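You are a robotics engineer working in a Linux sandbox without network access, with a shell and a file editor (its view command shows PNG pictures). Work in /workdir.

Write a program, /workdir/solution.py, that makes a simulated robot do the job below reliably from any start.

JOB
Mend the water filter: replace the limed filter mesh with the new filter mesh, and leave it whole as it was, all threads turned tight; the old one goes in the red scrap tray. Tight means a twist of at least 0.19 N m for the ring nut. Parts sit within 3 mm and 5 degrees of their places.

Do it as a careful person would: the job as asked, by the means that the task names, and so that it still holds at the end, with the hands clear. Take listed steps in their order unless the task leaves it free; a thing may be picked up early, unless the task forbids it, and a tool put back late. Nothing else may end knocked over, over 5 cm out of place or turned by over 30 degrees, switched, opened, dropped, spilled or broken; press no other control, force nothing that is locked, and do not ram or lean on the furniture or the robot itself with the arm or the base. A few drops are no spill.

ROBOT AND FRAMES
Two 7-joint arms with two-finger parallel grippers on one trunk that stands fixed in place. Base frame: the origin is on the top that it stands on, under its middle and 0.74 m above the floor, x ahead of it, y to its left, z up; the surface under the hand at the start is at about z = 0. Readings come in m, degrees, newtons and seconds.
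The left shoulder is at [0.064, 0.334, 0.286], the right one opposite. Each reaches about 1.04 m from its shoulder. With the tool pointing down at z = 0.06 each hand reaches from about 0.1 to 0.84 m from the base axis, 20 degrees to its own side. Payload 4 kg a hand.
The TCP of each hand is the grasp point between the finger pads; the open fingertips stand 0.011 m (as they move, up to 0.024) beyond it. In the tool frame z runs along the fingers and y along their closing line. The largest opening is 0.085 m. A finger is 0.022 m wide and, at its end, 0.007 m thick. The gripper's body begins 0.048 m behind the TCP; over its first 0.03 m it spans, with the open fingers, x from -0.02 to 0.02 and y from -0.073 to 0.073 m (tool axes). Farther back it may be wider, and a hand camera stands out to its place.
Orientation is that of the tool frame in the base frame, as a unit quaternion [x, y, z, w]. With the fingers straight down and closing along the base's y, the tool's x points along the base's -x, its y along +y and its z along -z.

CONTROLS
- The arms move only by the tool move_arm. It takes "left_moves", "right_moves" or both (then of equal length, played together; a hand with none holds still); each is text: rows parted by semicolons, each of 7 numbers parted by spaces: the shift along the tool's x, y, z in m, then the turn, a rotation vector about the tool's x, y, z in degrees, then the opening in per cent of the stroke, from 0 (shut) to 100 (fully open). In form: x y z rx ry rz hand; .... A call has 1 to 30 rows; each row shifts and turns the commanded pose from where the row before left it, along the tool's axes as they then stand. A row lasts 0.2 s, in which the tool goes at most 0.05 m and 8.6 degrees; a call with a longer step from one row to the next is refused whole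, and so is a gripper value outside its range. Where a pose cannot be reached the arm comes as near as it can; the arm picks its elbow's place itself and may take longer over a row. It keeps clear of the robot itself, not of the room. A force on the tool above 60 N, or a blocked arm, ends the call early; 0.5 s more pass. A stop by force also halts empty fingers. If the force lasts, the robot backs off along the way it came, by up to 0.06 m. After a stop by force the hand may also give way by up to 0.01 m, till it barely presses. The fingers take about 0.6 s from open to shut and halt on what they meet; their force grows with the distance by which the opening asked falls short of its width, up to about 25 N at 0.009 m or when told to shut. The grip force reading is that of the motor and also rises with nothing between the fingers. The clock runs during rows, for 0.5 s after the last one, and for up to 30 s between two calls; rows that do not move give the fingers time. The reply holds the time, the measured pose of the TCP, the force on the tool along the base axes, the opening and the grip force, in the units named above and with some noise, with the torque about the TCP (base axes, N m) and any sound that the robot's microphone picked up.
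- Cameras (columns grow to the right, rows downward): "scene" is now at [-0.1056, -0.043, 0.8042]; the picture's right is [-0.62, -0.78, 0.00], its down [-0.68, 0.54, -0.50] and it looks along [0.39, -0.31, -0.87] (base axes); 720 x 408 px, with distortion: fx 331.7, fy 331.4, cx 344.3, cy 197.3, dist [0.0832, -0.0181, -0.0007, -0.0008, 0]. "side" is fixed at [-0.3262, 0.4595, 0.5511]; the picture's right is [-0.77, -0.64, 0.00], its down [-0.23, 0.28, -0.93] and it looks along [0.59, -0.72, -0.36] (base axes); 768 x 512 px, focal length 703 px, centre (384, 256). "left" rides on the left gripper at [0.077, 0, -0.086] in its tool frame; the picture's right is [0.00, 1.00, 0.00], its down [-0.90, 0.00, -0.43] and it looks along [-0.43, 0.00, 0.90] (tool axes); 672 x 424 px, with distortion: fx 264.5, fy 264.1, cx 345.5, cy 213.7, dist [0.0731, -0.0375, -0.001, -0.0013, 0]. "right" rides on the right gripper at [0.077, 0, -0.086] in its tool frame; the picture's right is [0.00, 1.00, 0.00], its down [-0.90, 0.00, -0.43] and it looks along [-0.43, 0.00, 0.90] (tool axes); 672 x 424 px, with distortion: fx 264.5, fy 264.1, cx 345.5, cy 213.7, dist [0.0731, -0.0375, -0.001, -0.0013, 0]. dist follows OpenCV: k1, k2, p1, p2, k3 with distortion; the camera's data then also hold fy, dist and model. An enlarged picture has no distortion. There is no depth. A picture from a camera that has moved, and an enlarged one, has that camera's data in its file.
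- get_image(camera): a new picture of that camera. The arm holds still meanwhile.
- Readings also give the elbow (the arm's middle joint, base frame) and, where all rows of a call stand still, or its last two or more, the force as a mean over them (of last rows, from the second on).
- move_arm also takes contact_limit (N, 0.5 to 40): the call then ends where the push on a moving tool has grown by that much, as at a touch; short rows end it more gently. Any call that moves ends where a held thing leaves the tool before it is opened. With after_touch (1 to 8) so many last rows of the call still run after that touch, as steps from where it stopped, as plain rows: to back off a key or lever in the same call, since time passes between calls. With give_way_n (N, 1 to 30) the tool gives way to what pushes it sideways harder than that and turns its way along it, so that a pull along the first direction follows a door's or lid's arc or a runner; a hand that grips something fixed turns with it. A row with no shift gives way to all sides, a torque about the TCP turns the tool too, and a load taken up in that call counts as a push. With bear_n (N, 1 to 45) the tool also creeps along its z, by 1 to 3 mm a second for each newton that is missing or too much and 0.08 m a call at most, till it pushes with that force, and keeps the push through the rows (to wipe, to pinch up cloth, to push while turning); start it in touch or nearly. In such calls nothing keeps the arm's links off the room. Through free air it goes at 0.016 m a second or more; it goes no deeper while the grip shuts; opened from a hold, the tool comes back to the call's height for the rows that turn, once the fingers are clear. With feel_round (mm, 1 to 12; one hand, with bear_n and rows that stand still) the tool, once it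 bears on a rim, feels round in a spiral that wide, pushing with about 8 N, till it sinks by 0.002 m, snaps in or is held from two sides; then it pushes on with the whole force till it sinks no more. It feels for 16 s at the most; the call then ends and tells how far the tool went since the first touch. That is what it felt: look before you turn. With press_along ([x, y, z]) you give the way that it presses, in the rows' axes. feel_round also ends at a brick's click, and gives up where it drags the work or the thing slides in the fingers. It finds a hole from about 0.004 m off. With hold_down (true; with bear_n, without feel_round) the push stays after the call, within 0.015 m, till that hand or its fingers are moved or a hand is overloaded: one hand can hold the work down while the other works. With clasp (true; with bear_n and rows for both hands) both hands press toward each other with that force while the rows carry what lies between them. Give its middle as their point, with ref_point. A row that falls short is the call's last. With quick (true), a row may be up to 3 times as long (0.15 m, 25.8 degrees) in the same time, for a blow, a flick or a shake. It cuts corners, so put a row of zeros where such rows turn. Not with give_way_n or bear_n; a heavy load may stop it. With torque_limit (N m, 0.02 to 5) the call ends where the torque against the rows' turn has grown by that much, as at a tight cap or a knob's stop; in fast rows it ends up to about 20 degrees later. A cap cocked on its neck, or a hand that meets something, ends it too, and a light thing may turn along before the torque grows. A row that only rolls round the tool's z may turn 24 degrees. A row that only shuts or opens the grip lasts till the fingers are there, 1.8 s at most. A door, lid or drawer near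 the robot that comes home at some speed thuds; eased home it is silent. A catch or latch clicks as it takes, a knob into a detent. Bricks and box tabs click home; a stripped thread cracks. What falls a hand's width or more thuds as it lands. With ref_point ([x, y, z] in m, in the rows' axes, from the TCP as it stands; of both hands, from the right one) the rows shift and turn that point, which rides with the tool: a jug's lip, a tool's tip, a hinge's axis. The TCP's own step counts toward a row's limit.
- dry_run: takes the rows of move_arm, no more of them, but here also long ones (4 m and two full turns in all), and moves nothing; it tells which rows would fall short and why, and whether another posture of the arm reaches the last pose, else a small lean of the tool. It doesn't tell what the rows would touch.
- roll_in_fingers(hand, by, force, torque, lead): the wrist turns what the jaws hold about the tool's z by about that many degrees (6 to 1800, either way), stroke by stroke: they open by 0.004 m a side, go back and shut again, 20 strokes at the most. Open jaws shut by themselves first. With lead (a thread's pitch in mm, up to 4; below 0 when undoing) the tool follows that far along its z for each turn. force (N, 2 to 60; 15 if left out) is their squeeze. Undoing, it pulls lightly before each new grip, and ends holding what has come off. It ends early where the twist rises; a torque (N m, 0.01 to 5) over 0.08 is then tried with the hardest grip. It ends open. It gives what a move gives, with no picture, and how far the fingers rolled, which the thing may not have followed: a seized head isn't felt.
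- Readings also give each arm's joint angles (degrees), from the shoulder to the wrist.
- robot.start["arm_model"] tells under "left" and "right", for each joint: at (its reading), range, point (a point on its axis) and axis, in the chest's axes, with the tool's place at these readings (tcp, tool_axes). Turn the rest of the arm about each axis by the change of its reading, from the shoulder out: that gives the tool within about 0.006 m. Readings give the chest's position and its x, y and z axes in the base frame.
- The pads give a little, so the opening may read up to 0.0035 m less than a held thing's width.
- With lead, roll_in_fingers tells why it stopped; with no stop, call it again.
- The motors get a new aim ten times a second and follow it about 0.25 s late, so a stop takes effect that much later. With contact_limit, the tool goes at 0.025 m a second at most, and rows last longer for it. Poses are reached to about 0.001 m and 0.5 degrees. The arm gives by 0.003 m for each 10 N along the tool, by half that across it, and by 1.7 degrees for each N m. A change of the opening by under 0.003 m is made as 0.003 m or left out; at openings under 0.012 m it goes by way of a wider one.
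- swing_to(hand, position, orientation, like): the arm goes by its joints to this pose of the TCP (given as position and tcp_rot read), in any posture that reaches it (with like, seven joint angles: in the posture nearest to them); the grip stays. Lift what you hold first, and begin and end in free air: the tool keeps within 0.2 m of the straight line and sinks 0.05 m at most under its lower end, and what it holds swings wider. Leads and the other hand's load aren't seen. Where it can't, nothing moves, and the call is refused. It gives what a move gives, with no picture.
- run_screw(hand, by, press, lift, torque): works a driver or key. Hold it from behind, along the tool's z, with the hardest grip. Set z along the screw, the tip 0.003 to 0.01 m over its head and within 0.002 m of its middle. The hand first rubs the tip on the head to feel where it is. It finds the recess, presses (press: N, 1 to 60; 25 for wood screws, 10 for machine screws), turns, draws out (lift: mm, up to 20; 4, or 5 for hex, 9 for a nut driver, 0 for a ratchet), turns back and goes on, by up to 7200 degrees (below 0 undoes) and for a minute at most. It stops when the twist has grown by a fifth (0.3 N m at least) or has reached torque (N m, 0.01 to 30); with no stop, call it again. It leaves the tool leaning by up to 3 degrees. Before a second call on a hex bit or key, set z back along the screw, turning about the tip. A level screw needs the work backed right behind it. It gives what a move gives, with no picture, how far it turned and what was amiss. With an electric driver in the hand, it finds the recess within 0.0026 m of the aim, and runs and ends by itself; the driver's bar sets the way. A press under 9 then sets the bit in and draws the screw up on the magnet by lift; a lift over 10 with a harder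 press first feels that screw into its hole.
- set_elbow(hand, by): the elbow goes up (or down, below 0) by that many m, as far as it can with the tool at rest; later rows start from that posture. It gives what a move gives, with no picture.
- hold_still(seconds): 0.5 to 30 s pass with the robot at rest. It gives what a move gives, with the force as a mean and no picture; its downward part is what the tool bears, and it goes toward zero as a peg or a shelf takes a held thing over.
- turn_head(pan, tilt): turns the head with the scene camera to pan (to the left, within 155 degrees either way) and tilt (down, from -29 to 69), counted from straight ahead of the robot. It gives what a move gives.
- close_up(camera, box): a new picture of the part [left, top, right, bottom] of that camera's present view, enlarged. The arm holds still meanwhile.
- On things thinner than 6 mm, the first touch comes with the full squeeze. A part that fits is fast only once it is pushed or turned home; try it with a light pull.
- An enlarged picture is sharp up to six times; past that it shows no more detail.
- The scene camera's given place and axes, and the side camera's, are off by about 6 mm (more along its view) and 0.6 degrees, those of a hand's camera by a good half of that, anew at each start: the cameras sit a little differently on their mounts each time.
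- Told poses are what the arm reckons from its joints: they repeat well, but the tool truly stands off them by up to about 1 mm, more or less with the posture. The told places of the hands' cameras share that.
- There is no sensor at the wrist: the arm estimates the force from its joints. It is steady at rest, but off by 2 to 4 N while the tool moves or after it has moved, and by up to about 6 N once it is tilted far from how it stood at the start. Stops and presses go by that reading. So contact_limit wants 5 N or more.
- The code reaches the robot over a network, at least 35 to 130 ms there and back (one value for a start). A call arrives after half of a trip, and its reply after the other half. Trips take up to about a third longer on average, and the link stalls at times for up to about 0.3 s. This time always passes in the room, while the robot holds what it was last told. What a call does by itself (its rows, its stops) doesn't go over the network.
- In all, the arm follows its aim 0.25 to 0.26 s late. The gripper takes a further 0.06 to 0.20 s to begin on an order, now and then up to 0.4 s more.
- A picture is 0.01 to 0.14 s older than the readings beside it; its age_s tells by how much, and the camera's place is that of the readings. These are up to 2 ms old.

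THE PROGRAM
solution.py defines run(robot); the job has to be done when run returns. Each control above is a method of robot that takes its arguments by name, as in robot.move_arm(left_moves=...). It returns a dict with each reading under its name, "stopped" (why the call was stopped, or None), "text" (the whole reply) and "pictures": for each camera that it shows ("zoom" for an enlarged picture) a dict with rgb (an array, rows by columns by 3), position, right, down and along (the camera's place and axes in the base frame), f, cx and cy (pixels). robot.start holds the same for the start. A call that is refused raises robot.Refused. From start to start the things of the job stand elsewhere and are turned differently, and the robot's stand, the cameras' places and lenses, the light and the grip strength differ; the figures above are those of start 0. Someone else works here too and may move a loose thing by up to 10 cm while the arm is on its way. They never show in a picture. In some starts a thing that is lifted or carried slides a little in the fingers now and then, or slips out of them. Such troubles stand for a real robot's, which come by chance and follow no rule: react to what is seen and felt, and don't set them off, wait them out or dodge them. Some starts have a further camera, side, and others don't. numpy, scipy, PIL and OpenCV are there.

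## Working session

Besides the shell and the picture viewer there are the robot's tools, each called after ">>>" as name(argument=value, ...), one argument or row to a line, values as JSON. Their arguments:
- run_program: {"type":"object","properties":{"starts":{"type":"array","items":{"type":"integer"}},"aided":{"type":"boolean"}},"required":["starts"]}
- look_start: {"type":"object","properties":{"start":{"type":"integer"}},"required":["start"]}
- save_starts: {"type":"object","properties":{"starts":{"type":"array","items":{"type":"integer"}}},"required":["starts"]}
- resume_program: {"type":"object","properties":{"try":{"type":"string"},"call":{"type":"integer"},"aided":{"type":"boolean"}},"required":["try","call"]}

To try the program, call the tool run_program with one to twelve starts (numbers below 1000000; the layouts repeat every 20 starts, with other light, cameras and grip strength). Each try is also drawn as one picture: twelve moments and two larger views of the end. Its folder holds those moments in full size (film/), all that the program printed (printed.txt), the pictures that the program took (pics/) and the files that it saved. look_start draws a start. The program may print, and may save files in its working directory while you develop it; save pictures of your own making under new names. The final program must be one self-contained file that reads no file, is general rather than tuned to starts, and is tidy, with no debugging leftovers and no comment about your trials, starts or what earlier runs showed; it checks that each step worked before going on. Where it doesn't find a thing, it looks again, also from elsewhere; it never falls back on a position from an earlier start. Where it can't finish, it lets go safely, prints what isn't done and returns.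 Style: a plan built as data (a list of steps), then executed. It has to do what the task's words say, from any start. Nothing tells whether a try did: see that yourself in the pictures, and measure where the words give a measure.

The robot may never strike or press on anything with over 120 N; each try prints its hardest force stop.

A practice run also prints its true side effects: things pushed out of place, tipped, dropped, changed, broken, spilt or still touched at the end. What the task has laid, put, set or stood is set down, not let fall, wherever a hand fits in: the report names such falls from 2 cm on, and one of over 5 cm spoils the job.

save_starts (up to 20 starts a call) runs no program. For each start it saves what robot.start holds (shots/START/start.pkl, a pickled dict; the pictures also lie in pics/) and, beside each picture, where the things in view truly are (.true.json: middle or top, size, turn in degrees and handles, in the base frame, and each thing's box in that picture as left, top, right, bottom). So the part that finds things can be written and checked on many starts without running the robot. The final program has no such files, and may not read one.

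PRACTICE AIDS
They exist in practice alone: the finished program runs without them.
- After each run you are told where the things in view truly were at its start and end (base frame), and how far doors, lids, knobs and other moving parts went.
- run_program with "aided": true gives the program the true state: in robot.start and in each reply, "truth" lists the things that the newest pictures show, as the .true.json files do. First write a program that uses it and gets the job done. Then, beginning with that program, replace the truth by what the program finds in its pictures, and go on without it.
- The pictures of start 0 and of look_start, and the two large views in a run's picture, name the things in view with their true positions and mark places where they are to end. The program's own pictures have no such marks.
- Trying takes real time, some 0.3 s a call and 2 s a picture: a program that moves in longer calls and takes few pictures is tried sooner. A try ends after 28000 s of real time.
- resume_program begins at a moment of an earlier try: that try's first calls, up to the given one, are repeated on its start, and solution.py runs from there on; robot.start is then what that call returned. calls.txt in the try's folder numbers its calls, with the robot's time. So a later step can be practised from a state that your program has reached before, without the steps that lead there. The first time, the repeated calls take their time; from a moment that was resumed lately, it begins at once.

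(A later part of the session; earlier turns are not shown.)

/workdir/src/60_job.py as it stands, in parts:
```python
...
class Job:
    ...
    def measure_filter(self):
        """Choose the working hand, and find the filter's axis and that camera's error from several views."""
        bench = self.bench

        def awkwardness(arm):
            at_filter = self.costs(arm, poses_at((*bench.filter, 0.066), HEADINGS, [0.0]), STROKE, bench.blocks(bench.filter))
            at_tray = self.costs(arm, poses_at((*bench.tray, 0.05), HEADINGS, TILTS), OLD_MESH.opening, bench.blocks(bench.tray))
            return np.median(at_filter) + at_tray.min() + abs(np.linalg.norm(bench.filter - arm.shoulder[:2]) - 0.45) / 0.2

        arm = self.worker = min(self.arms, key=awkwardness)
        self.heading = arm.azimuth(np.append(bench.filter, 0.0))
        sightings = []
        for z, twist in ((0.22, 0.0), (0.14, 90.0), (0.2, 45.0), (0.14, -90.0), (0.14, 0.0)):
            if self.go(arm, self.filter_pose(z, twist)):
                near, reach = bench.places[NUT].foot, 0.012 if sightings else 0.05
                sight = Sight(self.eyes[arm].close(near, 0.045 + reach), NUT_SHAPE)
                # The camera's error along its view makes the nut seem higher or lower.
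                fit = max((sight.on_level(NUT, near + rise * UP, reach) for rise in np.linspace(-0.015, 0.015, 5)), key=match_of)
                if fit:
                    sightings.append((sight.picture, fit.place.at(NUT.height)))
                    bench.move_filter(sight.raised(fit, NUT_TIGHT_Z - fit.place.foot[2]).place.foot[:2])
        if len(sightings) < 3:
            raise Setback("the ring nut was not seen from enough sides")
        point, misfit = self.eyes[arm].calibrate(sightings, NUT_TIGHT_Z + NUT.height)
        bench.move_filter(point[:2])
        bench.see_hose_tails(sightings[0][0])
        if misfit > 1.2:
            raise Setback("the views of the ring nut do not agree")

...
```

```bash
cd /workdir && cat src/30_arm.py src/40_room.py dev/log.py dev/s.sh
```

```text
# ---------------------------------------------------------------------------- the robot's body

# Balls (x, y, z, radius) that cover a hand with its cameras and wrist, in the tool frame.
HAND_BALLS = np.array([
    (0, 0.048, -0.045, 0.026), (0, -0.048, -0.045, 0.026), (0, 0.035, -0.075, 0.03),
    (0, -0.035, -0.075, 0.03), (0, 0, -0.09, 0.04), (0.078, 0, -0.095, 0.03),
    (-0.05, 0, -0.085, 0.028), (0, 0, -0.135, 0.043), (0.055, 0.025, -0.15, 0.026),
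    (0.055, -0.025, -0.15, 0.026), (0, 0, -0.19, 0.043), (0, 0, -0.25, 0.05), (0, 0, -0.31, 0.058)])
# The mast of the head, with its foot, in the base frame.
MAST_BALLS = np.vstack([
    string_of_balls((0, 0, 0.1, 0.026), (-0.2, 0, 0.78, 0.026), 18),
    [(0, 0, 0.03, 0.052), (0.043, 0.012, 0.095, 0.026), (0.043, -0.012, 0.095, 0.026), (-0.06, 0, 0.095, 0.045)]])


def ball_gaps(first, second):
    """The least gap between two sets of balls, for each of many poses."""
    apart = np.linalg.norm(first[..., :, None, :3] - second[..., None, :, :3], axis=-1)
    return (apart - first[..., :, None, 3] - second[..., None, :, 3]).min(axis=(-1, -2))


def with_radius(points, radius):
    return np.concatenate([points, np.broadcast_to(np.asarray(radius)[..., None], points.shape[:-1] + (1,))], -1)


def carried(poses, balls):
    """Balls of the tool frame, as they lie in the base frame at these poses."""
    return with_radius(poses[..., None, :3] + np.einsum("...ij,kj->...ki", axes_of(poses), balls[:, :3]), balls[:, 3])


class Link:
    """The line to the robot; it keeps the newest readings."""

    def __init__(self, robot):
        self.robot = robot
        self.readings = robot.start

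    def call(self, control, **arguments):
        reply = getattr(self.robot, control)(**arguments)
        if "left_position" in reply:
            self.readings = reply
        return reply

    def enlarged(self, camera, whole, centre, radius):
        """The data of a new picture of what lies round a point, given the camera's whole view."""
        half = whole.size / 2 * np.clip(2 * radius / whole.pixel_size(centre) / whole.size[1], 1 / 6, 1.0)
        middle = np.clip(whole.project(centre), half, whole.size - half)
        box = [int(edge) for edge in np.concatenate([middle - half, middle + half])]
        return self.call("close_up", camera=camera, box=box)["pictures"]["zoom"]


class Arm:
    """One arm: its reach, its readings and its moves."""

    def __init__(self, link, side):
        self.link, self.side = link, side
        start = link.robot.start
        model = start["arm_model"][side]
        points = np.array(model["point"]) + start["chest position"]
        self.shoulder = np.array([*points[0, :2], points[1, 2]])
        self.upper_arm = np.linalg.norm(points[3] - points[1])
        self.forearm = np.linalg.norm(points[5] - points[3])
        self.hand_length = np.linalg.norm(np.array(model["tcp"]) - model["point"][5])
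        self.roll_sign = -np.sign(np.dot(model["axis"][6], model["tool_axes"][2]))
        self.outward = np.sign(self.shoulder[1])
        self.column = np.vstack([with_radius(string_of_balls(self.shoulder * (1, 1, 0), self.shoulder, 8), 0.05),
                                 [(*self.shoulder, 0.07)]])
        self.opening = self.width
        self.take_bearings()

    # readings

    def reading(self, name):
        return np.array(self.link.readings[f"{self.side}_{name}"])

    @property
    def position(self):
        return self.reading("position")

    @property
    def axes(self):
        return Rotation.from_quat(self.reading("tcp_rot")).as_matrix()

    @property
    def width(self):
        return float(self.reading("gripper_width"))

    @property
    def pose(self):
        """The pose that the hand was sent to."""
        heading = bearing(self.aim_axes[:, 1]) + 90.0
        z = self.aim_axes[:, 2]
        return np.array([*self.aim, heading, np.degrees(np.arctan2(z @ level(heading), -z[2]))])

    def take_bearings(self):
        """Count further rows from where the tool is now."""
        self.aim, self.aim_axes = self.position, self.axes

    def azimuth(self, point):
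        return bearing(point[..., :3] - self.shoulder)

    def twist(self):
        """How far the hand is turned from facing away from the shoulder, as the wrist has wound it."""
        pose = self.pose
        wound = self.roll_sign * self.reading("joint angles")[6]
        return wound + wrap(pose[3] - self.azimuth(pose) - wound)

    def polar(self, pose, twist=None):
        """A pose as the arm sees it from its shoulder: radius, azimuth, height, twist and tilt."""
        azimuth = self.azimuth(pose)
        twist = wrap(pose[3] - azimuth) if twist is None else twist
        return np.array([np.linalg.norm(pose[:2] - self.shoulder[:2]), azimuth, pose[2], twist, pose[4]])

    def unpolar(self, keys):
        radius, azimuth, height, twist, tilt = np.moveaxis(np.asarray(keys, float), -1, 0)
        xy = self.shoulder[:2] + radius[..., None] * level(azimuth)[..., :2]
        return np.concatenate([xy, np.stack([height, azimuth + twist, tilt], -1)], -1)

    def sweep(self, keys):
        """Poses, a row apart, that swing round the shoulder through these polar keys and pause at each."""
        poses = [self.unpolar(keys[:1])]
        for start, end in zip(keys, keys[1:]):
            if np.abs(end - start).max() < 1e-6:
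                continue
            radius, azimuth, height, twist, tilt = end - start
            length = np.linalg.norm([radius, np.radians(azimuth) * max(start[0], end[0]), height])
            count = int(max(length / 0.028, np.hypot(azimuth + twist, tilt) / 7.0)) + 1
            poses.append(self.unpolar(start + (end - start) * np.minimum(np.arange(1, count + 2) / count, 1.0)[:, None]))
        return np.vstack(poses)

    # the model

    def posture(self, poses):
        """Elbow, wrist and a reach margin (negative out of reach) for poses, with the elbow up."""
        axes = axes_of(poses)
        wrist = poses[..., :3] - self.hand_length * axes[..., 2]
        span = np.linalg.norm(wrist - self.shoulder, axis=-1, keepdims=True)
        along = (wrist - self.shoulder) / span
        hinge = unit(np.cross(UP, along))
        near = (self.upper_arm ** 2 - self.forearm ** 2 + span ** 2) / (2 * span)
        rise = np.sqrt(np.maximum(self.upper_arm ** 2 - near ** 2, 0.0))
        elbow = self.shoulder + near * along + rise * np.cross(along, hinge)
        forearm = unit(wrist - elbow)
        wrist_hinge = np.cross(forearm, axes[..., 2])
        bend = np.degrees(np.arctan2(np.sum(wrist_hinge * hinge, -1), np.sum(forearm * axes[..., 2], -1)))
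        fold = np.degrees(np.arccos(np.clip(np.sum(forearm * axes[..., 2], -1), -1, 1)))
        roll = np.degrees(np.arccos(np.clip(-np.sum(unit(wrist_hinge) * axes[..., 1], -1), -1, 1)))
        span = span[..., 0]
        slack = 0.002 * np.minimum(np.minimum(bend - 5.0, 115.0 - fold), 160.0 - roll)
        reach = np.minimum(span - 0.25, self.upper_arm + self.forearm - 0.008 - span)
        return elbow, wrist, np.minimum(reach, slack)

    def hand_balls(self, poses, opening):
        """Balls that cover the hand and its fingers at these poses."""
        y = opening / 2 + 0.006
        return carried(poses, np.vstack([HAND_BALLS, [(0, side * y, z, 0.013) for side in (-1, 1) for z in (0.006, -0.012)]]))

    def link_balls(self, elbow, wrist):
        shoulder = np.broadcast_to(self.shoulder, elbow.shape)
        return (with_radius(string_of_balls(shoulder, elbow, 7)[..., 1:, :], 0.052),
                with_radius(string_of_balls(elbow, wrist, 6), 0.048))

    def body(self):
        """Balls that cover the whole arm as it stands."""
        links = self.link_balls(self.reading("elbow"), self.position - self.hand_length * self.axes[:, 2])
        return np.vstack([self.column, *links, self.hand_balls(self.pose, self.width)])

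    # moves

    def rows(self, poses):
        """The rows that lead from the present aim through these poses."""
        rows, point, axes = [], self.aim, self.aim_axes
        for pose in poses:
            turn = Rotation.from_matrix(axes.T @ axes_of(pose)).as_rotvec(degrees=True)
            rows.append([*(axes.T @ (pose[:3] - point)), *turn])
            point, axes = pose[:3], axes_of(pose)
        return rows

    def moves(self, rows):
        percent = np.clip(100.0 * self.opening / STROKE, 0.0, 100.0)
        text = "; ".join(" ".join(f"{value:.6f}" for value in [*row, percent]) for row in rows)
        return {f"{self.side}_moves": text}

    def in_reach(self, poses):
        """Whether the robot itself finds that it can pass through these poses."""
        picked = np.unique(np.linspace(0, len(poses) - 1, min(len(poses), 30)).round().astype(int))
        return "fall short" not in self.link.call("dry_run", **self.moves(self.rows(poses[picked])))["text"]

    def follow(self, poses, **limits):
        """Pass through the poses, a row for each; tell whether the last one was reached."""
        for piece in np.array_split(poses, -(-len(poses) // 30)):
            reply = self.link.call("move_arm", **self.moves(self.rows(piece)), **limits)
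            miss = self.position - piece[-1, :3]
            if reply["stopped"] or np.linalg.norm(miss) > 0.012:
                self.take_bearings()
                return False
            self.aim, self.aim_axes = piece[-1, :3], axes_of(piece[-1])
        # The aim is only known from the readings after a stop, so let them correct it bit by bit.
        self.aim = self.aim + 0.25 * miss
        skew = Rotation.from_matrix(self.aim_axes.T @ self.axes).as_rotvec()
        self.aim_axes = self.aim_axes @ Rotation.from_rotvec(0.25 * skew).as_matrix()
        return np.linalg.norm(miss) < 0.004

    def line(self, goal, step):
        start = self.pose
        change = goal - start
        change[3] = wrap(change[3])
        count = int(max(np.linalg.norm(change[:3]) / step, np.linalg.norm(change[3:]) / 6.0)) + 1
        return start + change * np.minimum(np.arange(1, count + 2) / count, 1.0)[:, None]

    def move(self, goal, step=0.015):
        """Go straight to a pose nearby."""
        return self.follow(self.line(goal, step))

    def settle(self, goal):
        """Go to a pose nearby, as exactly as the readings tell."""
        for _ in range(3):
            self.take_bearings()
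            if np.linalg.norm(self.aim - goal[:3]) < 0.0004 and np.abs(self.aim_axes - axes_of(goal)).max() < 0.008:
                break
            self.move(goal)

    def feel(self, goal, step=0.004, force=6.0):
        """Go straight toward a pose, but stop at a touch; tell whether the way was free."""
        return self.follow(self.line(goal, step), contact_limit=force)

    def fingers(self, opening):
        self.opening = opening
        self.link.call("move_arm", **self.moves([[0.0] * 6] * 2))

    def work(self, control, **arguments):
        """A control in which the arm finds its own way."""
        reply = self.link.call(control, **arguments)
        self.take_bearings()
        return reply

    def unwind(self):
        """Turn the hand, where it is, till it faces away from the shoulder."""
        now = self.polar(self.pose, self.twist())
        self.follow(self.sweep([now, now * (1, 1, 1, 0, 1)]))
        self.lift_elbow()

    def untangle(self):
        """At the resting place, undo the turns that the joints above and below the shoulder make against each other."""
        joints = self.reading("joint angles")
        if abs(joints[2]) > 40.0:
            with suppress(self.link.robot.Refused):
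                self.work("swing_to", hand=self.side, position=list(self.position), orientation=list(self.reading("tcp_rot")),
                          like=[0.0, 0.0, 0.0, joints[3], 0.0, abs(joints[5]), 0.0])

    def lift_elbow(self):
        """Bring the elbow back up where turning the wrist has swung it aside."""
        elbow, _, _ = self.posture(self.pose)
        if np.linalg.norm(elbow - self.reading("elbow")) > 0.06:
            self.work("set_elbow", hand=self.side, by=float(elbow[2] - self.reading("elbow")[2] + 0.01))



# ---------------------------------------------------------------------------- finding a way

def block_gaps(points, blocks):
    """The distance from points to the nearest block: x, y, heading, half length, half width, rounding, height."""
    x, y, heading, length, width, rounding, height = np.reshape(blocks, (-1, 7)).T
    dx, dy, (cos, sin, _) = points[..., :1] - x, points[..., 1:2] - y, level(heading).T
    aside = np.hypot(np.maximum(np.abs(dx * cos + dy * sin) - length, 0.0), np.maximum(np.abs(dy * cos - dx * sin) - width, 0.0))
    return np.hypot(np.maximum(aside - rounding, 0.0), np.maximum(points[..., 2:3] - height, 0.0)).min(axis=-1, initial=1.0)


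def beside(points, blocks):
    """Whether a part's middle can be over these points: only a plate is low enough to lie on."""
    return block_gaps(points * (1, 1, 0) + 0.012 * UP, blocks) > 0.003


def block_balls(blocks):
    """Balls that fill an upright cylinder round each block."""
    return np.vstack([fill(np.hypot(length, width) + rounding, height) + (x, y, 0, 0)
                      for x, y, _, length, width, rounding, height in blocks])


class Room:
    """What an arm must keep clear of while the other one rests, and the ways between."""

    CELL = 0.01
    CORNER = np.array([-0.3, -0.9, 0.0])
    CELLS = (150, 180, 48)
    TALLEST = 0.28      # taken for whatever hides the bench up to this height

    def __init__(self, arms, view, known):
        """Whatever is neither bare bench, nor the robot, nor one of the known things, is in the way."""
        self.rest_of_robot = {arm: np.vstack([MAST_BALLS] + [other.body() for other in arms if other is not arm]) for arm in arms}
        picture = view.picture
        blocked = ~(view.bare | view.robot | picture.cover(block_balls(known), 0.015))
        blocked = cv2.morphologyEx(blocked.astype(np.uint8), cv2.MORPH_OPEN, disc(2))
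        points = self.CORNER + self.CELL * np.moveaxis(np.indices(self.CELLS), 0, -1)
        low = points[:, :, :int(self.TALLEST / self.CELL) + 1]
        pixels = picture.project(low)
        solid = (sample(blocked, pixels) > 0.5) | ~picture.shows(pixels)
        solid[..., 1:] |= sample(view.robot, pixels[:, :, 1:]) > 0.5
        solid &= np.linalg.norm(low[..., :2], axis=-1) > 0.12
        free = np.ones(self.CELLS, bool)
        free[..., :low.shape[2]] = ~np.cumprod(solid, axis=-1).astype(bool)
        self.distance = (ndimage.distance_transform_edt(free) - 0.5).astype(np.float32) * self.CELL
        plain = picture.shows(pixels[:, :, 0]) & (sample(view.plain & ~view.robot, pixels[:, :, 0]) > 0.5)
        self.spots = points[:, :, 0][ndimage.distance_transform_edt(plain) * self.CELL > 0.04]

    def give_up_spot(self, point):
        """No longer count the bench round a point as free."""
        self.spots = self.spots[np.linalg.norm(self.spots[:, :2] - point[:2], axis=-1) > 0.07]

    def is_open(self, point):
        """Whether a point lies outside the things that are in the way."""
        return self.gap_to_things(np.array([[*point, 0.0]]), []) > 0.0

    def gap_to_things(self, balls, blocks):
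        """The least gap from sets of balls to the mapped things and to these blocks."""
        cells = np.moveaxis((balls[..., :3] - self.CORNER) / self.CELL, -1, 0)
        mapped = ndimage.map_coordinates(self.distance, cells, order=1, mode="nearest")
        return (np.minimum(mapped, block_gaps(balls, blocks)) - balls[..., 3]).min(axis=-1)

    def gap(self, arm, poses, opening, blocks, load=np.zeros((0, 4))):
        """The least room that an arm has at each pose; negative where it touches or cannot reach."""
        elbow, wrist, reach = arm.posture(poses)
        upper_arm, forearm = arm.link_balls(elbow, wrist)
        hand = arm.hand_balls(poses, opening)
        above_bench = (hand[..., :len(HAND_BALLS), 2] - hand[..., :len(HAND_BALLS), 3]).min(axis=-1)
        hand = np.concatenate([hand, carried(poses, load)], -2)
        whole = np.concatenate([hand, upper_arm, forearm], -2)
        return np.min([3.0 * reach, above_bench, self.gap_to_things(whole, blocks), ball_gaps(whole, self.rest_of_robot[arm]),
                       ball_gaps(hand, arm.column), ball_gaps(hand, upper_arm)], axis=0)

    def routes(self, arm, goal, opening, blocks, load):
        """Ways from where the hand is to a pose, the plain ones first: up, round the shoulder, and down."""
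        start, end = arm.polar(arm.pose, arm.twist()), arm.polar(goal)
        ends = np.array([arm.pose, goal])
        end_gaps = self.gap(arm, ends, opening, blocks, load)
        if end_gaps[1] < -0.003:
            return

        def clear(*keys):
            poses = arm.sweep(keys)
            # Near its ends a way may be as tight as they are.
            away = np.linalg.norm(poses[:, None, :3] - ends[:, :3], axis=-1)
            needed = np.minimum((end_gaps + 0.1 * away).min(axis=-1), 0.02) - 0.003
            return np.all(self.gap(arm, poses, opening, blocks, load) > needed)

        for height in max(start[2], end[2]) + np.arange(0.0, 0.13, 0.03):
            keys = [start, *(np.array([start, end]) * (1, 1, 0, 1, 1) + (0, 0, height, 0, 0)), end]
            if clear(*keys):
                yield arm.sweep(keys)
        leeway = np.array([0.2, 25.0, 0.0, 60.0, 20.0])
        low, high = np.minimum(start, end) - leeway, np.maximum(start, end) + leeway
        high[2] = 0.42
        for keys in grown_ways(start, end, low, high, clear):
            yield arm.sweep(keys)


def grown_ways(start, end, low, high, clear):
    """Chains of polar keys between two of them, found by growing a tree from each toward random keys."""
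    random = np.random.default_rng(0)
    metres = np.array([1.0, 0.008, 1.0, 0.0015, 0.004])

    def nearest(tree, key):
        lengths = np.linalg.norm(([chain[-1] for chain in tree] - key) * metres, axis=-1)
        return tree[lengths.argmin()], lengths.min()

    trees = [[start]], [[end]]
    for turn in range(3000):
        tree, facing = trees[turn % 2], trees[1 - turn % 2]
        target = random.uniform(low, high)
        chain, length = nearest(tree, target)
        key = chain[-1] + (target - chain[-1]) * min(1.0, random.uniform(0.02, 0.15) / length)
        if not clear(chain[-1], key):
            continue
        tree.append(chain + [key])
        other, _ = nearest(facing, key)
        if clear(key, other[-1]):
            keys = (tree[-1] + other[::-1])[::1 - 2 * (turn % 2)]
            short = [0]
            while short[-1] < len(keys) - 1:
                short.append(next((k for k in range(len(keys) - 1, short[-1] + 1, -1) if clear(keys[short[-1]], keys[k])), short[-1] + 1))
            yield [keys[k] for k in short]
            trees = [[start]], [[end]]


def fill(radius, height):
    """Balls that fill an upright cylinder standing on the origin."""
    size = min(radius, height / 2)
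    rings = [(radius - size) * share * level(np.arange(0.0, 360.0, 20.0)) for share in (1.0, 0.5)]
    middles = np.unique(np.vstack([*rings, np.zeros(3)]).round(3), axis=0)
    return np.vstack([with_radius(middles + z * UP, size) for z in np.linspace(0.6 * size, height - 0.6 * size, 3)])


# ---- dev: logging against the truth (the truth is not used for control)
import pickle as _pk, time as _time
np.set_printoptions(precision=1,suppress=True,linewidth=200)
_LOG=[];_T={};_N=[1];_J=[None];_TAG=[''];_OUT=[];_M=[0]
def _say(*a): _OUT.append('%4d %5.0f '%(_N[0],_J[0].link.readings['t'])+' '.join(str(x) for x in a))
_print=print
def print(*a): _say('##',*a);_print(*a) if not _QUIET or not a[0].startswith('To ') else 0
_QUIET=True
_call=Link.call
def _c(self,control,**a):
    r=_call(self,control,**a)
    for t in r.get('truth') or []:
        o=_T.get(t['name']);h=_J[0].hold
        if o and 'centre' in t and t['name'] in('scrap tray','leaflet','filter head') and np.linalg.norm(np.subtract(o['centre'],t['centre']))>.0025: _say('MOVED',t['name'],o['centre'],t['centre'])
        _T[t['name']]=t
    if r.get('stopped') and 'changed by as much' not in r['stopped']: _say('stop',control,r['stopped'][:170])
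    elif r.get('stopped'): _say('touch z',r[[k for k in a if k.endswith('_moves')][0][:-5]+'position'][2])
    if control=='dry_run' and 'fall short' in r['text']: _say('dry',r['text'][:200].replace('\n',' '))
    ex=[l for l in r['text'].split('\n') if l.startswith(('fingers rolled','the left tool','the right tool','sound','heard')) or 'microphone' in l]
    if ex: _say(ex,[round(x.twist()) for x in _J[0].arms] if control.startswith('roll') else '')
    if control in('get_image','close_up'):
        j=_J[0];pic=dict(list(r['pictures'].values())[0])
        for x,e in j.eyes.items():
            if x.side==a['camera']: pic['position']=x.position+x.axes@e.offset
        _LOG.append(dict(n=_N[0],pic=pic,tool={x.side:(x.position,x.axes,x.width) for x in j.arms},hold=j.hold and (j.hold.part.name,j.hold.inside.foot,j.hold.inside.axis,j.hold.bias),truth=r.get('truth'),tag=_TAG[0],cam=a['camera'],mount={x.side:e.mount.copy() for x,e in j.eyes.items()},
                         bench=j.bench and (j.bench.filter.copy(),(j.bench.tray_block,j.bench.lengthwise),{p.name:(q.foot.copy(),q.axis) for p,q in j.bench.places.items()})))
    _N[0]+=1
    return r
Link.call=_c
_init=Job.__init__
def _i(self,robot): _J[0]=self;_init(self,robot)
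Job.__init__=_i
def _err(part,place):
    t=_T.get(part.name)
    return 'tilt %.0f'%np.degrees(np.arccos(min(1,place.axis[2]))) if not t else 'err %s tilt %.0f/%s'%((place.at(part.height/2)-t['centre'])*1e3,np.degrees(np.arccos(np.clip(place.axis[2],-1,1))),t['tilt'])
_fit=Sight.fit;_best=Sight.best
def _f(self,*a,**k):
    r=_fit(self,*a,**k);_M.append(round(float(r.match),2));return r
def _b(self,*a,**k):
    n=len(_M);r=_best(self,*a,**k);_M[n:]=[round(float(r.match),2)];return r
Sight.fit=_f;Sight.best=_b
def _wrap(name,after):
    f=getattr(Job,name)
    def g(self,*a,**k):
        _TAG[0]=name+' '+' '.join(x.name for x in a if isinstance(x,Part))+(self.hold.part.name if self.hold and name.endswith('_in_hand') else '');del _M[:]
        pre=(self.hold and self.hold.inside, self.bench and {p:q.foot.copy() for p,q in self.bench.places.items()}, self.bench and self.bench.filter.copy(),_time.process_time())
        try: r=f(self,*a,**k)
        except (Setback,Trouble): _say('FAILED',name,_M[:],[(t['centre'],t['tilt']) for x in a if isinstance(x,Part) for t in [_T.get(x.name)] if t]);raise
        after(self,r,pre,*a);_TAG[0]='-';return r
    setattr(Job,name,g)
_wrap('look_at',lambda s,r,pre,arm,p:_say('look',arm.side[0],p.name,(r.foot*1e3).round(),'shift',(r.foot-pre[1][p])*1e3,_err(p,r),_M[:],'cpu %.0f'%(_time.process_time()-pre[3])))
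_wrap('search',lambda s,r,pre,p:_say('SEARCH',p.name,(p.middle(s.bench.places[p])*1e3).round(),_err(p,s.bench.places[p]),_M[:],'cpu %.0f'%(_time.process_time()-pre[3])))
_wrap('look_in_hand',lambda s,r,pre:_say('hand',s.hold.part.name,s.hold.inside.foot*1e3,'slid',(s.hold.inside.foot-pre[0].foot)*1e3,'lean %.1f'%s.hold.lean,_err(s.hold.part,s.hold.place),_M[:]))
_see=Job.see_in_hand
def _sh(self):
    first=not _TAG[0].startswith('look_in_hand')
    if first: _TAG[0]='see_in_hand '+self.hold.part.name;del _M[:]
    r=_see(self);h=self.hold
    if first: _say('ref ',h.part.name,r[1] and (r[1].at(h.part.grip)-h.place.at(h.part.grip))@h.arm.axes*1e3,h.arm.side[0],'tilt %.0f lean %.0f w %.1f'%(h.arm.pose[4],h.lean,h.arm.width*1e3),_err(h.part,h.place),_M[:])
    _TAG[0]='-'
    return r
Job.see_in_hand=_sh
_tray=Bench.see_tray
def _t(self,p):
    r=_tray(self,p);_say('tray',r,self.tray*1e3,np.array(self.tray_block[3:5])*2e3,_T.get('scrap tray',{}).get('centre'));return r
Bench.see_tray=_t
_seal=Bench.see_seal
def _s(self,p):
    o=self.filter.copy();_seal(self,p);_say('  seal',(self.filter-o)*1e3,_M[-1:]);del _M[-1:]
Bench.see_seal=_s
_cal=Eye.calibrate
def _k(self,sg,h):
    r=_cal(self,sg,h);_say('calib',self.arm.side,len(sg),self.mount[:3]*1e3,np.degrees(self.mount[3:]),r[0]*1e3,'misfit %.2f'%r[1],_M[:],_T.get('ring nut',{}).get('centre'));return r
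Eye.calibrate=_k
_go=Job.go
def _g(self,arm,goal):
    r=_go(self,arm,goal);q=arm.reading('joint angles')
    if abs(q[2])>50 or abs(q[0])>120: _say('joints',arm.side,r,q.round(),goal*(1e3,1e3,1e3,1,1))
    return r
Job.go=_g
_un=Arm.untangle
def _u(self):
    q=self.reading('joint angles');t=self.link.readings['t'];_un(self)
    if abs(q[2])>40: _say('joints untangle',self.side,q.round(),self.reading('joint angles').round(),'%.1f s'%(self.link.readings['t']-t))
Arm.untangle=_u
_ht=Bench.see_hose_tails
def _h(self,p): _ht(self,p);_say('tails',self.lengthwise,_T.get('ring nut',{}).get('yaw'))
Bench.see_hose_tails=_h
_ch=BenchView.changes
def _cg(self,*a):
    r=_ch(self,*a);_say('CHANGES',[(p[:2]*1e3).round().astype(int).tolist() for p in r if -.1<p[0]<.7 and abs(p[1])<.55][:5]);return r
BenchView.changes=_cg
_co=carry_out
_STEP=['']
def carry_out(job,text,*a): _say('==',text);del _M[:];_STEP[0]=text;return _co(job,text,*a)
_run=run
def run(robot):
    try: _run(robot)
    finally:
        _say('cpu',_time.process_time());open('log.txt','w').write('\n'.join(_OUT)+'\n');_pk.dump(_LOG,open('log.pkl','wb'))
#!/bin/bash
cd /workdir; python3 dev/sum.py "$@" | grep -v rolled | sed -E 's/\[[0-9., ]{60,}\]/[..]/; s/## To [^:]*:/##/' | cut -c1-${W:-150}
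```

```bash
cd /workdir && sed -i 's/if misfit > 1.2:/if misfit > 1.5:/' src/60_job.py && cat src/*.py dev/log.py > solution.py && python3 -c "import ast;ast.parse(open('solution.py').read())" && rm -rf src_v023 && cp -r src src_v023
```

```text
(no output)
```

>>> run_program(
  starts=[41,50,70,45,52,53,54,55,56,57,58,59],
  aided=true,
)

```text
start 41: the program ran to its end; ended at 470 s after 175 calls; force stops 0; side effects: none; picture: runs/023_start41/film.png
truly, at the start (base frame, m): new filter mesh middle [0.243, 0.177, 0.027], turned -146.0 degrees; filter bowl middle [0.215, -0.1, 0.079], turned -90.0 degrees; ring nut middle [0.215, -0.1, 0.052], turned -90.0 degrees; limed filter mesh middle [0.215, -0.1, 0.07], turned -90.0 degrees; red scrap tray top [0.23, -0.29, 0.004], turned -90.0 degrees; scrap tray middle [0.23, -0.29, 0.018], turned -90.0 degrees; leaflet middle [0.576, 0.14, 0.133], turned -107.0 degrees; filter head middle [0.215, -0.1, 0.032], turned -90.0 degrees
truly, at the end (base frame, m): new filter mesh middle [0.215, -0.099, 0.07], turned -82.0 degrees; filter bowl middle [0.215, -0.1, 0.079], turned -90.0 degrees; ring nut middle [0.215, -0.1, 0.052], turned 151.0 degrees; limed filter mesh middle [0.224, -0.294, 0.031], turned -45.0 degrees; red scrap tray top [0.23, -0.29, 0.004], turned -90.0 degrees; leaflet middle [0.576, 0.14, 0.133], turned -107.0 degrees; scrap tray middle [0.23, -0.29, 0.018], turned -90.0 degrees
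The filter is mended.

start 50: the program ran to its end; ended at 678 s after 287 calls; force stops 0; side effects: none; picture: runs/023_start50/film.png
truly, at the start (base frame, m): new filter mesh middle [0.881, 0.177, 0.027], turned -64.0 degrees; filter bowl middle [0.35, 0.085, 0.079], turned -180.0 degrees; ring nut middle [0.35, 0.085, 0.052], turned -180.0 degrees; limed filter mesh middle [0.35, 0.085, 0.07], turned -180.0 degrees; red scrap tray top [0.16, 0.07, 0.004], turned -180.0 degrees; leaflet middle [0.595, -0.253, 0.133], turned -164.0 degrees; filter head middle [0.35, 0.085, 0.032], turned -180.0 degrees; scrap tray middle [0.16, 0.07, 0.018], turned -180.0 degrees
truly, at the end (base frame, m): new filter mesh middle [0.35, 0.085, 0.07], turned 22.0 degrees; filter bowl middle [0.35, 0.085, 0.079], turned -179.0 degrees; ring nut middle [0.35, 0.085, 0.052], turned 60.0 degrees; limed filter mesh middle [0.153, 0.049, 0.031], turned -86.0 degrees; red scrap tray top [0.155, 0.055, 0.004], turned 179.0 degrees; leaflet middle [0.595, -0.253, 0.133], turned -164.0 degrees; filter head middle [0.35, 0.085, 0.032], turned -179.0 degrees
The filter is mended.

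start 70: the program ran to its end; ended at 539 s after 207 calls; force stops 0; side effects: none; picture: runs/023_start70/film.png
truly, at the start (base frame, m): new filter mesh middle [0.881, 0.177, 0.027], turned -64.0 degrees; filter bowl middle [0.35, 0.085, 0.079], turned 180.0 degrees; ring nut middle [0.35, 0.085, 0.052], turned 180.0 degrees; limed filter mesh middle [0.35, 0.085, 0.07], turned 180.0 degrees; red scrap tray top [0.16, 0.07, 0.004], turned -180.0 degrees; filter head middle [0.35, 0.085, 0.032], turned 180.0 degrees; leaflet middle [0.595, -0.253, 0.133], turned -164.0 degrees; scrap tray middle [0.16, 0.07, 0.018], turned -180.0 degrees
truly, at the end (base frame, m): new filter mesh middle [0.35, 0.085, 0.07], turned -130.0 degrees; filter bowl middle [0.35, 0.085, 0.079], turned -179.0 degrees; ring nut middle [0.35, 0.085, 0.052], turned 60.0 degrees; limed filter mesh middle [0.164, 0.063, 0.031], turned -165.0 degrees; red scrap tray top [0.16, 0.07, 0.004], turned -180.0 degrees; leaflet middle [0.595, -0.253, 0.133], turned -164.0 degrees; filter head middle [0.35, 0.085, 0.032], turned -179.0 degrees
The filter is mended.

start 45: the program ran to its end; ended at 693 s after 319 calls; force stops 0; side effects: none; picture: runs/023_start45/film.png
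truly, at the start (base frame, m): new filter mesh middle [0.195, 0.149, 0.027], turned 26.0 degrees; filter bowl middle [0.215, -0.1, 0.079], turned -90.0 degrees; ring nut middle [0.215, -0.1, 0.052], turned -90.0 degrees; limed filter mesh middle [0.215, -0.1, 0.07], turned -90.0 degrees; red scrap tray top [0.23, -0.29, 0.004], turned -90.0 degrees; leaflet middle [0.47, 0.112, 0.133], turned -86.0 degrees; filter head middle [0.215, -0.1, 0.032], turned -90.0 degrees
truly, at the end (base frame, m): 
Stopped: no hand can bring the ring nut to its place. Not done: put the ring nut on; tighten the ring nut; draw the hands clear.

start 52: the program ran to its end; ended at 463 s after 173 calls; force stops 0; side effects: none; picture: runs/023_start52/film.png
truly, at the start (base frame, m): new filter mesh middle [0.166, 0.184, 0.027], turned -121.0 degrees; filter bowl middle [0.165, -0.1, 0.079], turned -90.0 degrees; ring nut middle [0.165, -0.1, 0.052], turned -90.0 degrees; limed filter mesh middle [0.165, -0.1, 0.07], turned -90.0 degrees; red scrap tray top [0.18, -0.29, 0.004], turned -90.0 degrees; leaflet middle [0.429, 0.118, 0.133], turned -71.0 degrees; scrap tray middle [0.18, -0.29, 0.018], turned -90.0 degrees
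truly, at the end (base frame, m): new filter mesh middle [0.165, -0.1, 0.07], turned -138.0 degrees; filter bowl middle [0.165, -0.1, 0.079], turned -104.0 degrees; ring nut middle [0.165, -0.1, 0.052], turned 151.0 degrees; limed filter mesh middle [0.173, -0.29, 0.031], turned -44.0 degrees; red scrap tray top [0.18, -0.29, 0.004], turned -90.0 degrees; leaflet middle [0.429, 0.118, 0.133], turned -71.0 degrees; scrap tray middle [0.18, -0.29, 0.018], turned -90.0 degrees; parts bin middle [0.615, 0.54, 0.035], turned -91.0 degrees; flange nut middle [0.565, 0.565, 0.009], turned -87.0 degrees
The filter is mended.

start 53: the program ran to its end; ended at 502 s after 195 calls; force stops 0; side effects: none; picture: runs/023_start53/film.png
truly, at the start (base frame, m): new filter mesh middle [0.086, 0.085, 0.027], turned 84.0 degrees; filter bowl middle [0.215, -0.1, 0.079], turned -90.0 degrees; ring nut middle [0.215, -0.1, 0.052], turned -90.0 degrees; limed filter mesh middle [0.215, -0.1, 0.07], turned -90.0 degrees; red scrap tray top [0.23, -0.29, 0.004], turned -90.0 degrees; leaflet middle [0.614, 0.087, 0.133], turned -97.0 degrees; scrap tray middle [0.23, -0.29, 0.018], turned -90.0 degrees; filter head middle [0.215, -0.1, 0.032], turned -90.0 degrees
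truly, at the end (base frame, m): new filter mesh middle [0.215, -0.1, 0.07], turned 87.0 degrees; filter bowl middle [0.215, -0.1, 0.079], turned -119.0 degrees; ring nut middle [0.215, -0.1, 0.052], turned 152.0 degrees; limed filter mesh middle [0.222, -0.294, 0.031], turned -44.0 degrees; red scrap tray top [0.23, -0.29, 0.004], turned -90.0 degrees; scrap tray middle [0.23, -0.29, 0.018], turned -90.0 degrees; leaflet middle [0.614, 0.087, 0.133], turned -97.0 degrees
The filter is mended.

start 54: the program ran to its end; ended at 465 s after 174 calls; force stops 0; side effects: none; picture: runs/023_start54/film.png
truly, at the start (base frame, m): new filter mesh middle [0.15, 0.066, 0.027], turned -50.0 degrees; filter bowl middle [0.215, -0.05, 0.079], turned -90.0 degrees; ring nut middle [0.215, -0.05, 0.052], turned -90.0 degrees; limed filter mesh middle [0.215, -0.05, 0.07], turned -90.0 degrees; red scrap tray top [0.23, -0.24, 0.004], turned -90.0 degrees; leaflet middle [0.499, 0.198, 0.133], turned -86.0 degrees; filter head middle [0.215, -0.05, 0.032], turned -90.0 degrees
truly, at the end (base frame, m): new filter mesh middle [0.215, -0.05, 0.07], turned -29.0 degrees; filter bowl middle [0.215, -0.05, 0.079], turned -89.0 degrees; ring nut middle [0.215, -0.05, 0.052], turned 151.0 degrees; limed filter mesh middle [0.228, -0.237, 0.031], turned -45.0 degrees; red scrap tray top [0.23, -0.24, 0.004], turned -90.0 degrees; leaflet middle [0.499, 0.198, 0.133], turned -86.0 degrees; scrap tray middle [0.23, -0.24, 0.018], turned -90.0 degrees
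The filter is mended.

start 55: the program ran to its end; ended at 537 s after 195 calls; force stops 0; side effects: none; picture: runs/023_start55/film.png
truly, at the start (base frame, m): new filter mesh middle [0.188, 0.024, 0.027], turned 109.0 degrees; filter bowl middle [0.165, -0.2, 0.079], turned -90.0 degrees; ring nut middle [0.165, -0.2, 0.052], turned -90.0 degrees; limed filter mesh middle [0.165, -0.2, 0.07], turned -90.0 degrees; red scrap tray top [0.18, -0.39, 0.004], turned -90.0 degrees; leaflet middle [0.467, 0.115, 0.133], turned -74.0 degrees; scrap tray middle [0.18, -0.39, 0.018], turned -90.0 degrees; filter head middle [0.165, -0.2, 0.032], turned -90.0 degrees
truly, at the end (base frame, m): new filter mesh middle [0.165, -0.2, 0.07], turned 165.0 degrees; filter bowl middle [0.165, -0.2, 0.079], turned -135.0 degrees; ring nut middle [0.165, -0.2, 0.052], turned 152.0 degrees; limed filter mesh middle [0.188, -0.392, 0.031], turned -150.0 degrees; red scrap tray top [0.18, -0.39, 0.004], turned -90.0 degrees; leaflet middle [0.467, 0.115, 0.133], turned -74.0 degrees; flange nut middle [0.565, 0.465, 0.009], turned -87.0 degrees; parts bin middle [0.615, 0.44, 0.035], turned -91.0 degrees; flange nut middle [0.615, 0.464, 0.009], turned -93.0 degrees; scrap tray middle [0.18, -0.39, 0.018], turned -90.0 degrees; filter head middle [0.165, -0.2, 0.032], turned -90.0 degrees
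The filter is mended.

start 56: the program ran to its end; ended at 533 s after 195 calls; force stops 0; side effects: none; picture: runs/023_start56/film.png
truly, at the start (base frame, m): new filter mesh middle [0.225, 0.023, 0.027], turned 154.0 degrees; filter bowl middle [0.165, -0.1, 0.079], turned -90.0 degrees; ring nut middle [0.165, -0.1, 0.052], turned -90.0 degrees; limed filter mesh middle [0.165, -0.1, 0.07], turned -90.0 degrees; red scrap tray top [0.18, -0.29, 0.004], turned -90.0 degrees; leaflet middle [0.479, 0.066, 0.133], turned -75.0 degrees; scrap tray middle [0.18, -0.29, 0.018], turned -90.0 degrees
truly, at the end (base frame, m): new filter mesh middle [0.165, -0.1, 0.07], turned 79.0 degrees; filter bowl middle [0.165, -0.1, 0.079], turned -87.0 degrees; ring nut middle [0.165, -0.1, 0.052], turned 101.0 degrees; limed filter mesh middle [0.179, -0.289, 0.031], turned 0.0 degrees; red scrap tray top [0.18, -0.29, 0.004], turned -90.0 degrees; leaflet middle [0.479, 0.066, 0.133], turned -75.0 degrees; scrap tray middle [0.18, -0.29, 0.018], turned -90.0 degrees; parts bin middle [0.615, 0.54, 0.035], turned -91.0 degrees; flange nut middle [0.565, 0.565, 0.009], turned -87.0 degrees
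The filter is mended.

start 57: the program ran to its end; ended at 477 s after 174 calls; force stops 0; side effects: none; picture: runs/023_start57/film.png
truly, at the start (base frame, m): new filter mesh middle [0.308, 0.248, 0.027], turned -3.0 degrees; filter bowl middle [0.215, -0.05, 0.079], turned -90.0 degrees; ring nut middle [0.215, -0.05, 0.052], turned -90.0 degrees; limed filter mesh middle [0.215, -0.05, 0.07], turned -90.0 degrees; red scrap tray top [0.23, -0.24, 0.004], turned -90.0 degrees; leaflet middle [0.658, 0.209, 0.133], turned -96.0 degrees; scrap tray middle [0.23, -0.24, 0.018], turned -90.0 degrees; filter head middle [0.215, -0.05, 0.032], turned -90.0 degrees
truly, at the end (base frame, m): new filter mesh middle [0.215, -0.05, 0.07], turned -57.0 degrees; filter bowl middle [0.215, -0.05, 0.079], turned -89.0 degrees; ring nut middle [0.215, -0.05, 0.052], turned 150.0 degrees; limed filter mesh middle [0.224, -0.246, 0.031], turned -45.0 degrees; red scrap tray top [0.23, -0.24, 0.004], turned -90.0 degrees; leaflet middle [0.658, 0.209, 0.133], turned -96.0 degrees; scrap tray middle [0.23, -0.24, 0.018], turned -90.0 degrees
The filter is mended.

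start 58: the program ran to its end; ended at 510 s after 188 calls; force stops 0; side effects: none; picture: runs/023_start58/film.png
truly, at the start (base frame, m): new filter mesh middle [0.061, 0.242, 0.027], turned 145.0 degrees; filter bowl middle [0.215, -0.05, 0.079], turned -90.0 degrees; ring nut middle [0.215, -0.05, 0.052], turned -90.0 degrees; limed filter mesh middle [0.215, -0.05, 0.07], turned -90.0 degrees; red scrap tray top [0.23, -0.24, 0.004], turned -90.0 degrees; leaflet middle [0.502, 0.194, 0.133], turned -98.0 degrees; scrap tray middle [0.23, -0.24, 0.018], turned -90.0 degrees; filter head middle [0.215, -0.05, 0.032], turned -90.0 degrees
truly, at the end (base frame, m): new filter mesh middle [0.215, -0.05, 0.07], turned -149.0 degrees; filter bowl middle [0.215, -0.05, 0.079], turned -91.0 degrees; ring nut middle [0.215, -0.05, 0.052], turned 151.0 degrees; limed filter mesh middle [0.228, -0.239, 0.031], turned -44.0 degrees; red scrap tray top [0.23, -0.24, 0.004], turned -90.0 degrees; leaflet middle [0.502, 0.194, 0.133], turned -98.0 degrees; scrap tray middle [0.23, -0.24, 0.018], turned -90.0 degrees
The filter is mended.

start 59: the program ran to its end; ended at 497 s after 198 calls; force stops 0; side effects: none; picture: runs/023_start59/film.png
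truly, at the start (base frame, m): new filter mesh middle [0.063, 0.236, 0.027], turned -167.0 degrees; filter bowl middle [0.215, -0.15, 0.079], turned -90.0 degrees; ring nut middle [0.215, -0.15, 0.052], turned -90.0 degrees; limed filter mesh middle [0.215, -0.15, 0.07], turned -90.0 degrees; red scrap tray top [0.23, -0.34, 0.004], turned -90.0 degrees; leaflet middle [0.534, 0.1, 0.133], turned -76.0 degrees; scrap tray middle [0.23, -0.34, 0.018], turned -90.0 degrees; filter head middle [0.215, -0.15, 0.032], turned -90.0 degrees
truly, at the end (base frame, m): new filter mesh middle [0.215, -0.15, 0.07], turned -179.0 degrees; filter bowl middle [0.215, -0.15, 0.079], turned -107.0 degrees; ring nut middle [0.215, -0.15, 0.052], turned 150.0 degrees; limed filter mesh middle [0.23, -0.342, 0.031], turned -38.0 degrees; red scrap tray top [0.23, -0.34, 0.004], turned -90.0 degrees; leaflet middle [0.534, 0.1, 0.133], turned -76.0 degrees; scrap tray middle [0.23, -0.34, 0.018], turned -90.0 degrees; flange nut middle [0.615, 0.467, 0.009], turned -93.0 degrees; filter head middle [0.215, -0.15, 0.032], turned -89.0 degrees; flange nut middle [0.615, 0.515, 0.009], turned -87.0 degrees
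The filter is mended.
```

```bash
cd /workdir; tail -n 60 runs/023_start45/log.txt | grep -v untangle | cut -c1-220
```

```text
 106   288 ref  new filter mesh [-2.4 -0.1  2.4] l tilt 15 lean 15 w 24.8 err [-0.2  0.3  0. ] tilt 0/0 [0.85, 0.85]
 110   298 hand new filter mesh [-10.9   0.   42.8] slid [1.  0.  0.1] lean 14.7 err [ 0.5 -1.3 -0.3] tilt 1/0 [0.75, 0.76]
 110   298   seal [-0.2 -0.2] [0.45]
 112   305 touch z 0.0875
 116   308   seal [-0.4  0.1] [0.65]
 116   308 look l new filter mesh [ 214. -100.   43.] shift [-1.1  1.  -0.3] err [-0.7 -0.7 -0. ] tilt 0/0 [0.76] cpu 0
 116   308 == fit the bowl
 120   312 look l filter bowl [176.  94.  -0.] shift [-34.4  33.6  -0. ] err [ 2.  -3.5  0. ] tilt 0/0 [0.35, 0.13, 0.1] cpu 4
 120   312 ## To fit the bowl: the filter bowl is not quite where it was thought to be; going on from there.
 124   320 look l filter bowl [174.  97.   0.] shift [-2.   3.1  0. ] err [-0.1 -0.4  0. ] tilt 0/0 [0.6, 0.41, 0.14] cpu 5
 131   334 ref  filter bowl [-1.3 -0.2  1.2] l tilt 0 lean 0 w 36.0 err [-0.1 -0.5 -0. ] tilt 0/0 [0.54, 0.54]
 135   341 hand filter bowl [-0.1  0.  46.3] slid [0.  0.  0.1] lean -0.1 err [ 0.4 -1.  -0.1] tilt 0/0 [0.41, 0.41]
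 138   349 touch z 0.0921
 142   352   seal [0. 0.] [0.3]
 142   352 look l filter bowl [ 214. -100.   46.] shift [-0.4  0.5  0.2] err [ 0.1 -0.6  0. ] tilt 0/0 [0.53] cpu 0
 142   352 == put the ring nut on
 147   360 look l ring nut [339.  93.  17.] shift [ 0.4 -0.5  0. ] err [-0.2 -0.5 -0.5] tilt 180/180 [0.32, 0.6, 0.26] cpu 5
 154   374 ref  ring nut [-0.2 -0.5  0.5] l tilt -40 lean 140 w 58.0 err [-0.4 -0.2 -0.5] tilt 180/180 [0.45, 0.46]
 158   381 hand ring nut [-4.2  0.  13.7] slid [-2.1  0.   3.1] lean 140.0 err [ 2.2  2.4 -0.6] tilt 180/179 [0.51, 0.51]
 161   389 touch z 0.0238
 165   392 look l ring nut [228.  88.  17.] shift [-2.4 -2.3  0.9] err [ 0.4  0.  -0.5] tilt 180/180 [0.34, 0.65, 0.16] cpu 5
 170   401 look l ring nut [229.  88.  17.] shift [ 0.2 -0.3  0. ] err [ 0.6 -0.3 -0.5] tilt 180/180 [0.33, 0.66, 0.17] cpu 5
 175   414 ref  ring nut [-0.6  0.   1.6] l tilt -40 lean 140 w 58.0 err [ 0.3 -0.  -0.5] tilt 180/180 [0.49, 0.49]
 179   420 hand ring nut [-2.4  0.  11.3] slid [-0.7  0.   1. ] lean 139.1 err [ 1.1  0.2 -0.4] tilt 180/180 [0.47, 0.47]
 182   427 stop move_arm stopped in row 5 (left hand): the held thing left the tool; the commanded pose is now the measured one
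 190   440 CHANGES [[232, 91], [282, -116], [202, -352]]
 193   445 SEARCH ring nut [225.  92.   8.] err [-0.5 -0.6 -0.5] tilt 180/180 [0.6, 0.78, 0.23] cpu 5
 193   445 ## To put the ring nut on: the ring nut slipped out of the fingers; going on from there.
 197   456 look l ring nut [225.  93.  17.] shift [0.1 0.6 0. ] err [-0.4  0.1 -0.5] tilt 180/180 [0.33, 0.63, 0.19] cpu 5
 204   471 ref  ring nut [-1.7 -0.4  2.4] l tilt -40 lean 140 w 58.0 err [ 0.2 -0.7 -0.5] tilt 180/180 [0.53, 0.53]
 208   478 hand ring nut [-1.8  0.  11.3] slid [-0.   0.   0.6] lean 139.8 err [-0.   0.  -0.1] tilt 179/180 [0.5, 0.5]
 210   484 touch z 0.0241
 214   487 look l ring nut [230.  90.  17.] shift [ 0.1 -0.1  0.4] err [ 0.4  0.4 -0.5] tilt 180/180 [0.34, 0.65, 0.18] cpu 5
 218   495 look l ring nut [231.  90.  17.] shift [0.2 0.  0. ] err [ 0.5  0.4 -0.5] tilt 180/180 [0.33, 0.65, 0.17] cpu 5
 222   507 ref  ring nut [-1.3 -0.1  2.5] l tilt -40 lean 140 w 58.0 err [-0.3  0.2 -0.5] tilt 179/180 [0.48, 0.48]
 226   514 hand ring nut [-1.3  0.   8.7] slid [ 0.7  0.  -1.3] lean 138.8 err [-0.6 -1.1  0.1] tilt 179/180 [0.47, 0.47]
 229   521 touch z 0.0233
 233   524 look l ring nut [232.  91.  17.] shift [ 1.1  0.5 -0.7] err [-0.  -0.9 -0.5] tilt 180/180 [0.37, 0.64, 0.16] cpu 5
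 237   532 look l ring nut [232.  91.  17.] shift [-0.4 -0.1  0. ] err [-0.4 -1.  -0.5] tilt 180/180 [0.36, 0.65, 0.16] cpu 4
 241   543 ref  ring nut [-1.8  0.2  3.2] l tilt -40 lean 140 w 58.0 err [-0.4 -1.  -0.5] tilt 180/180 [0.5, 0.5]
 245   550 hand ring nut [-2.5  0.  10.3] slid [-0.1  0.   0.1] lean 139.5 err [-1.  -0.8  0.6] tilt 179/180 [0.5, 0.5]
 246   555 touch z 0.0234
 250   558 look l ring nut [231.  90.  17.] shift [ 0.8  0.2 -0.2] err [-0.1 -0.  -0.5] tilt 180/180 [0.35, 0.65, 0.14] cpu 5
 254   566 look l ring nut [230.  90.  17.] shift [-0.7 -0.5  0. ] err [-0.8 -0.5 -0.5] tilt 180/180 [0.33, 0.66, 0.15] cpu 5
 261   581 ref  ring nut [-1.9  0.3  3.4] l tilt -40 lean 140 w 58.0 err [-0.7 -0.6 -0.5] tilt 180/180 [0.5, 0.5]
 265   588 hand ring nut [-4.2  0.  10.9] slid [-1.2  0.   1. ] lean 140.1 err [ 0.4  0.5 -0.2] tilt 180/180 [0.49, 0.49]
 268   595 touch z 0.0224
 272   598 look l ring nut [229.  89.  17.] shift [-1.4 -1.2  0.2] err [-1.1 -1.2 -0.5] tilt 180/180 [0.31, 0.65, 0.15] cpu 5
 276   606 look l ring nut [230.  89.  17.] shift [ 0.7 -0.   0. ] err [-0.4 -1.2 -0.5] tilt 180/180 [0.36, 0.65, 0.16] cpu 5
 283   621 ref  ring nut [-0.9  0.1  2.3] l tilt -40 lean 140 w 58.0 err [-0.5 -0.2 -0.5] tilt 180/180 [0.5, 0.5]
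 287   628 hand ring nut [-3.   0.  10.6] slid [-1.  0.  1.] lean 139.6 err [0.9 0.2 0.2] tilt 179/180 [0.49, 0.49]
 290   635 touch z 0.023
 294   638 look l ring nut [230.  89.  17.] shift [-0.3 -0.1  0.1] err [ 0.7  0.  -0.5] tilt 180/180 [0.35, 0.62, 0.15] cpu 5
 298   646 look l ring nut [229.  88.  17.] shift [-0.4 -0.7  0. ] err [ 0.3 -0.6 -0.5] tilt 180/180 [0.34, 0.64, 0.15] cpu 5
 305   661 ref  ring nut [-2.5  0.3  3.8] l tilt -40 lean 140 w 58.0 err [-0.1 -0.2 -0.5] tilt 180/180 [0.52, 0.52]
 309   668 hand ring nut [-2.4  0.  11.6] slid [-0.4  0.   0.5] lean 139.7 err [-0.5 -0.6 -0.4] tilt 180/180 [0.5, 0.5]
 312   676 touch z 0.0241
 316   679 look l ring nut [231.  90.  17.] shift [0.1 0.1 0.1] err [-0.3 -0.2 -0.5] tilt 180/180 [0.35, 0.63, 0.15] cpu 5
 320   693 ## Stopped: no hand can bring the ring nut to its place. Not done: put the ring nut on; tighten the ring nut; draw the hands clear.
 320   693 cpu 183.93543785
```

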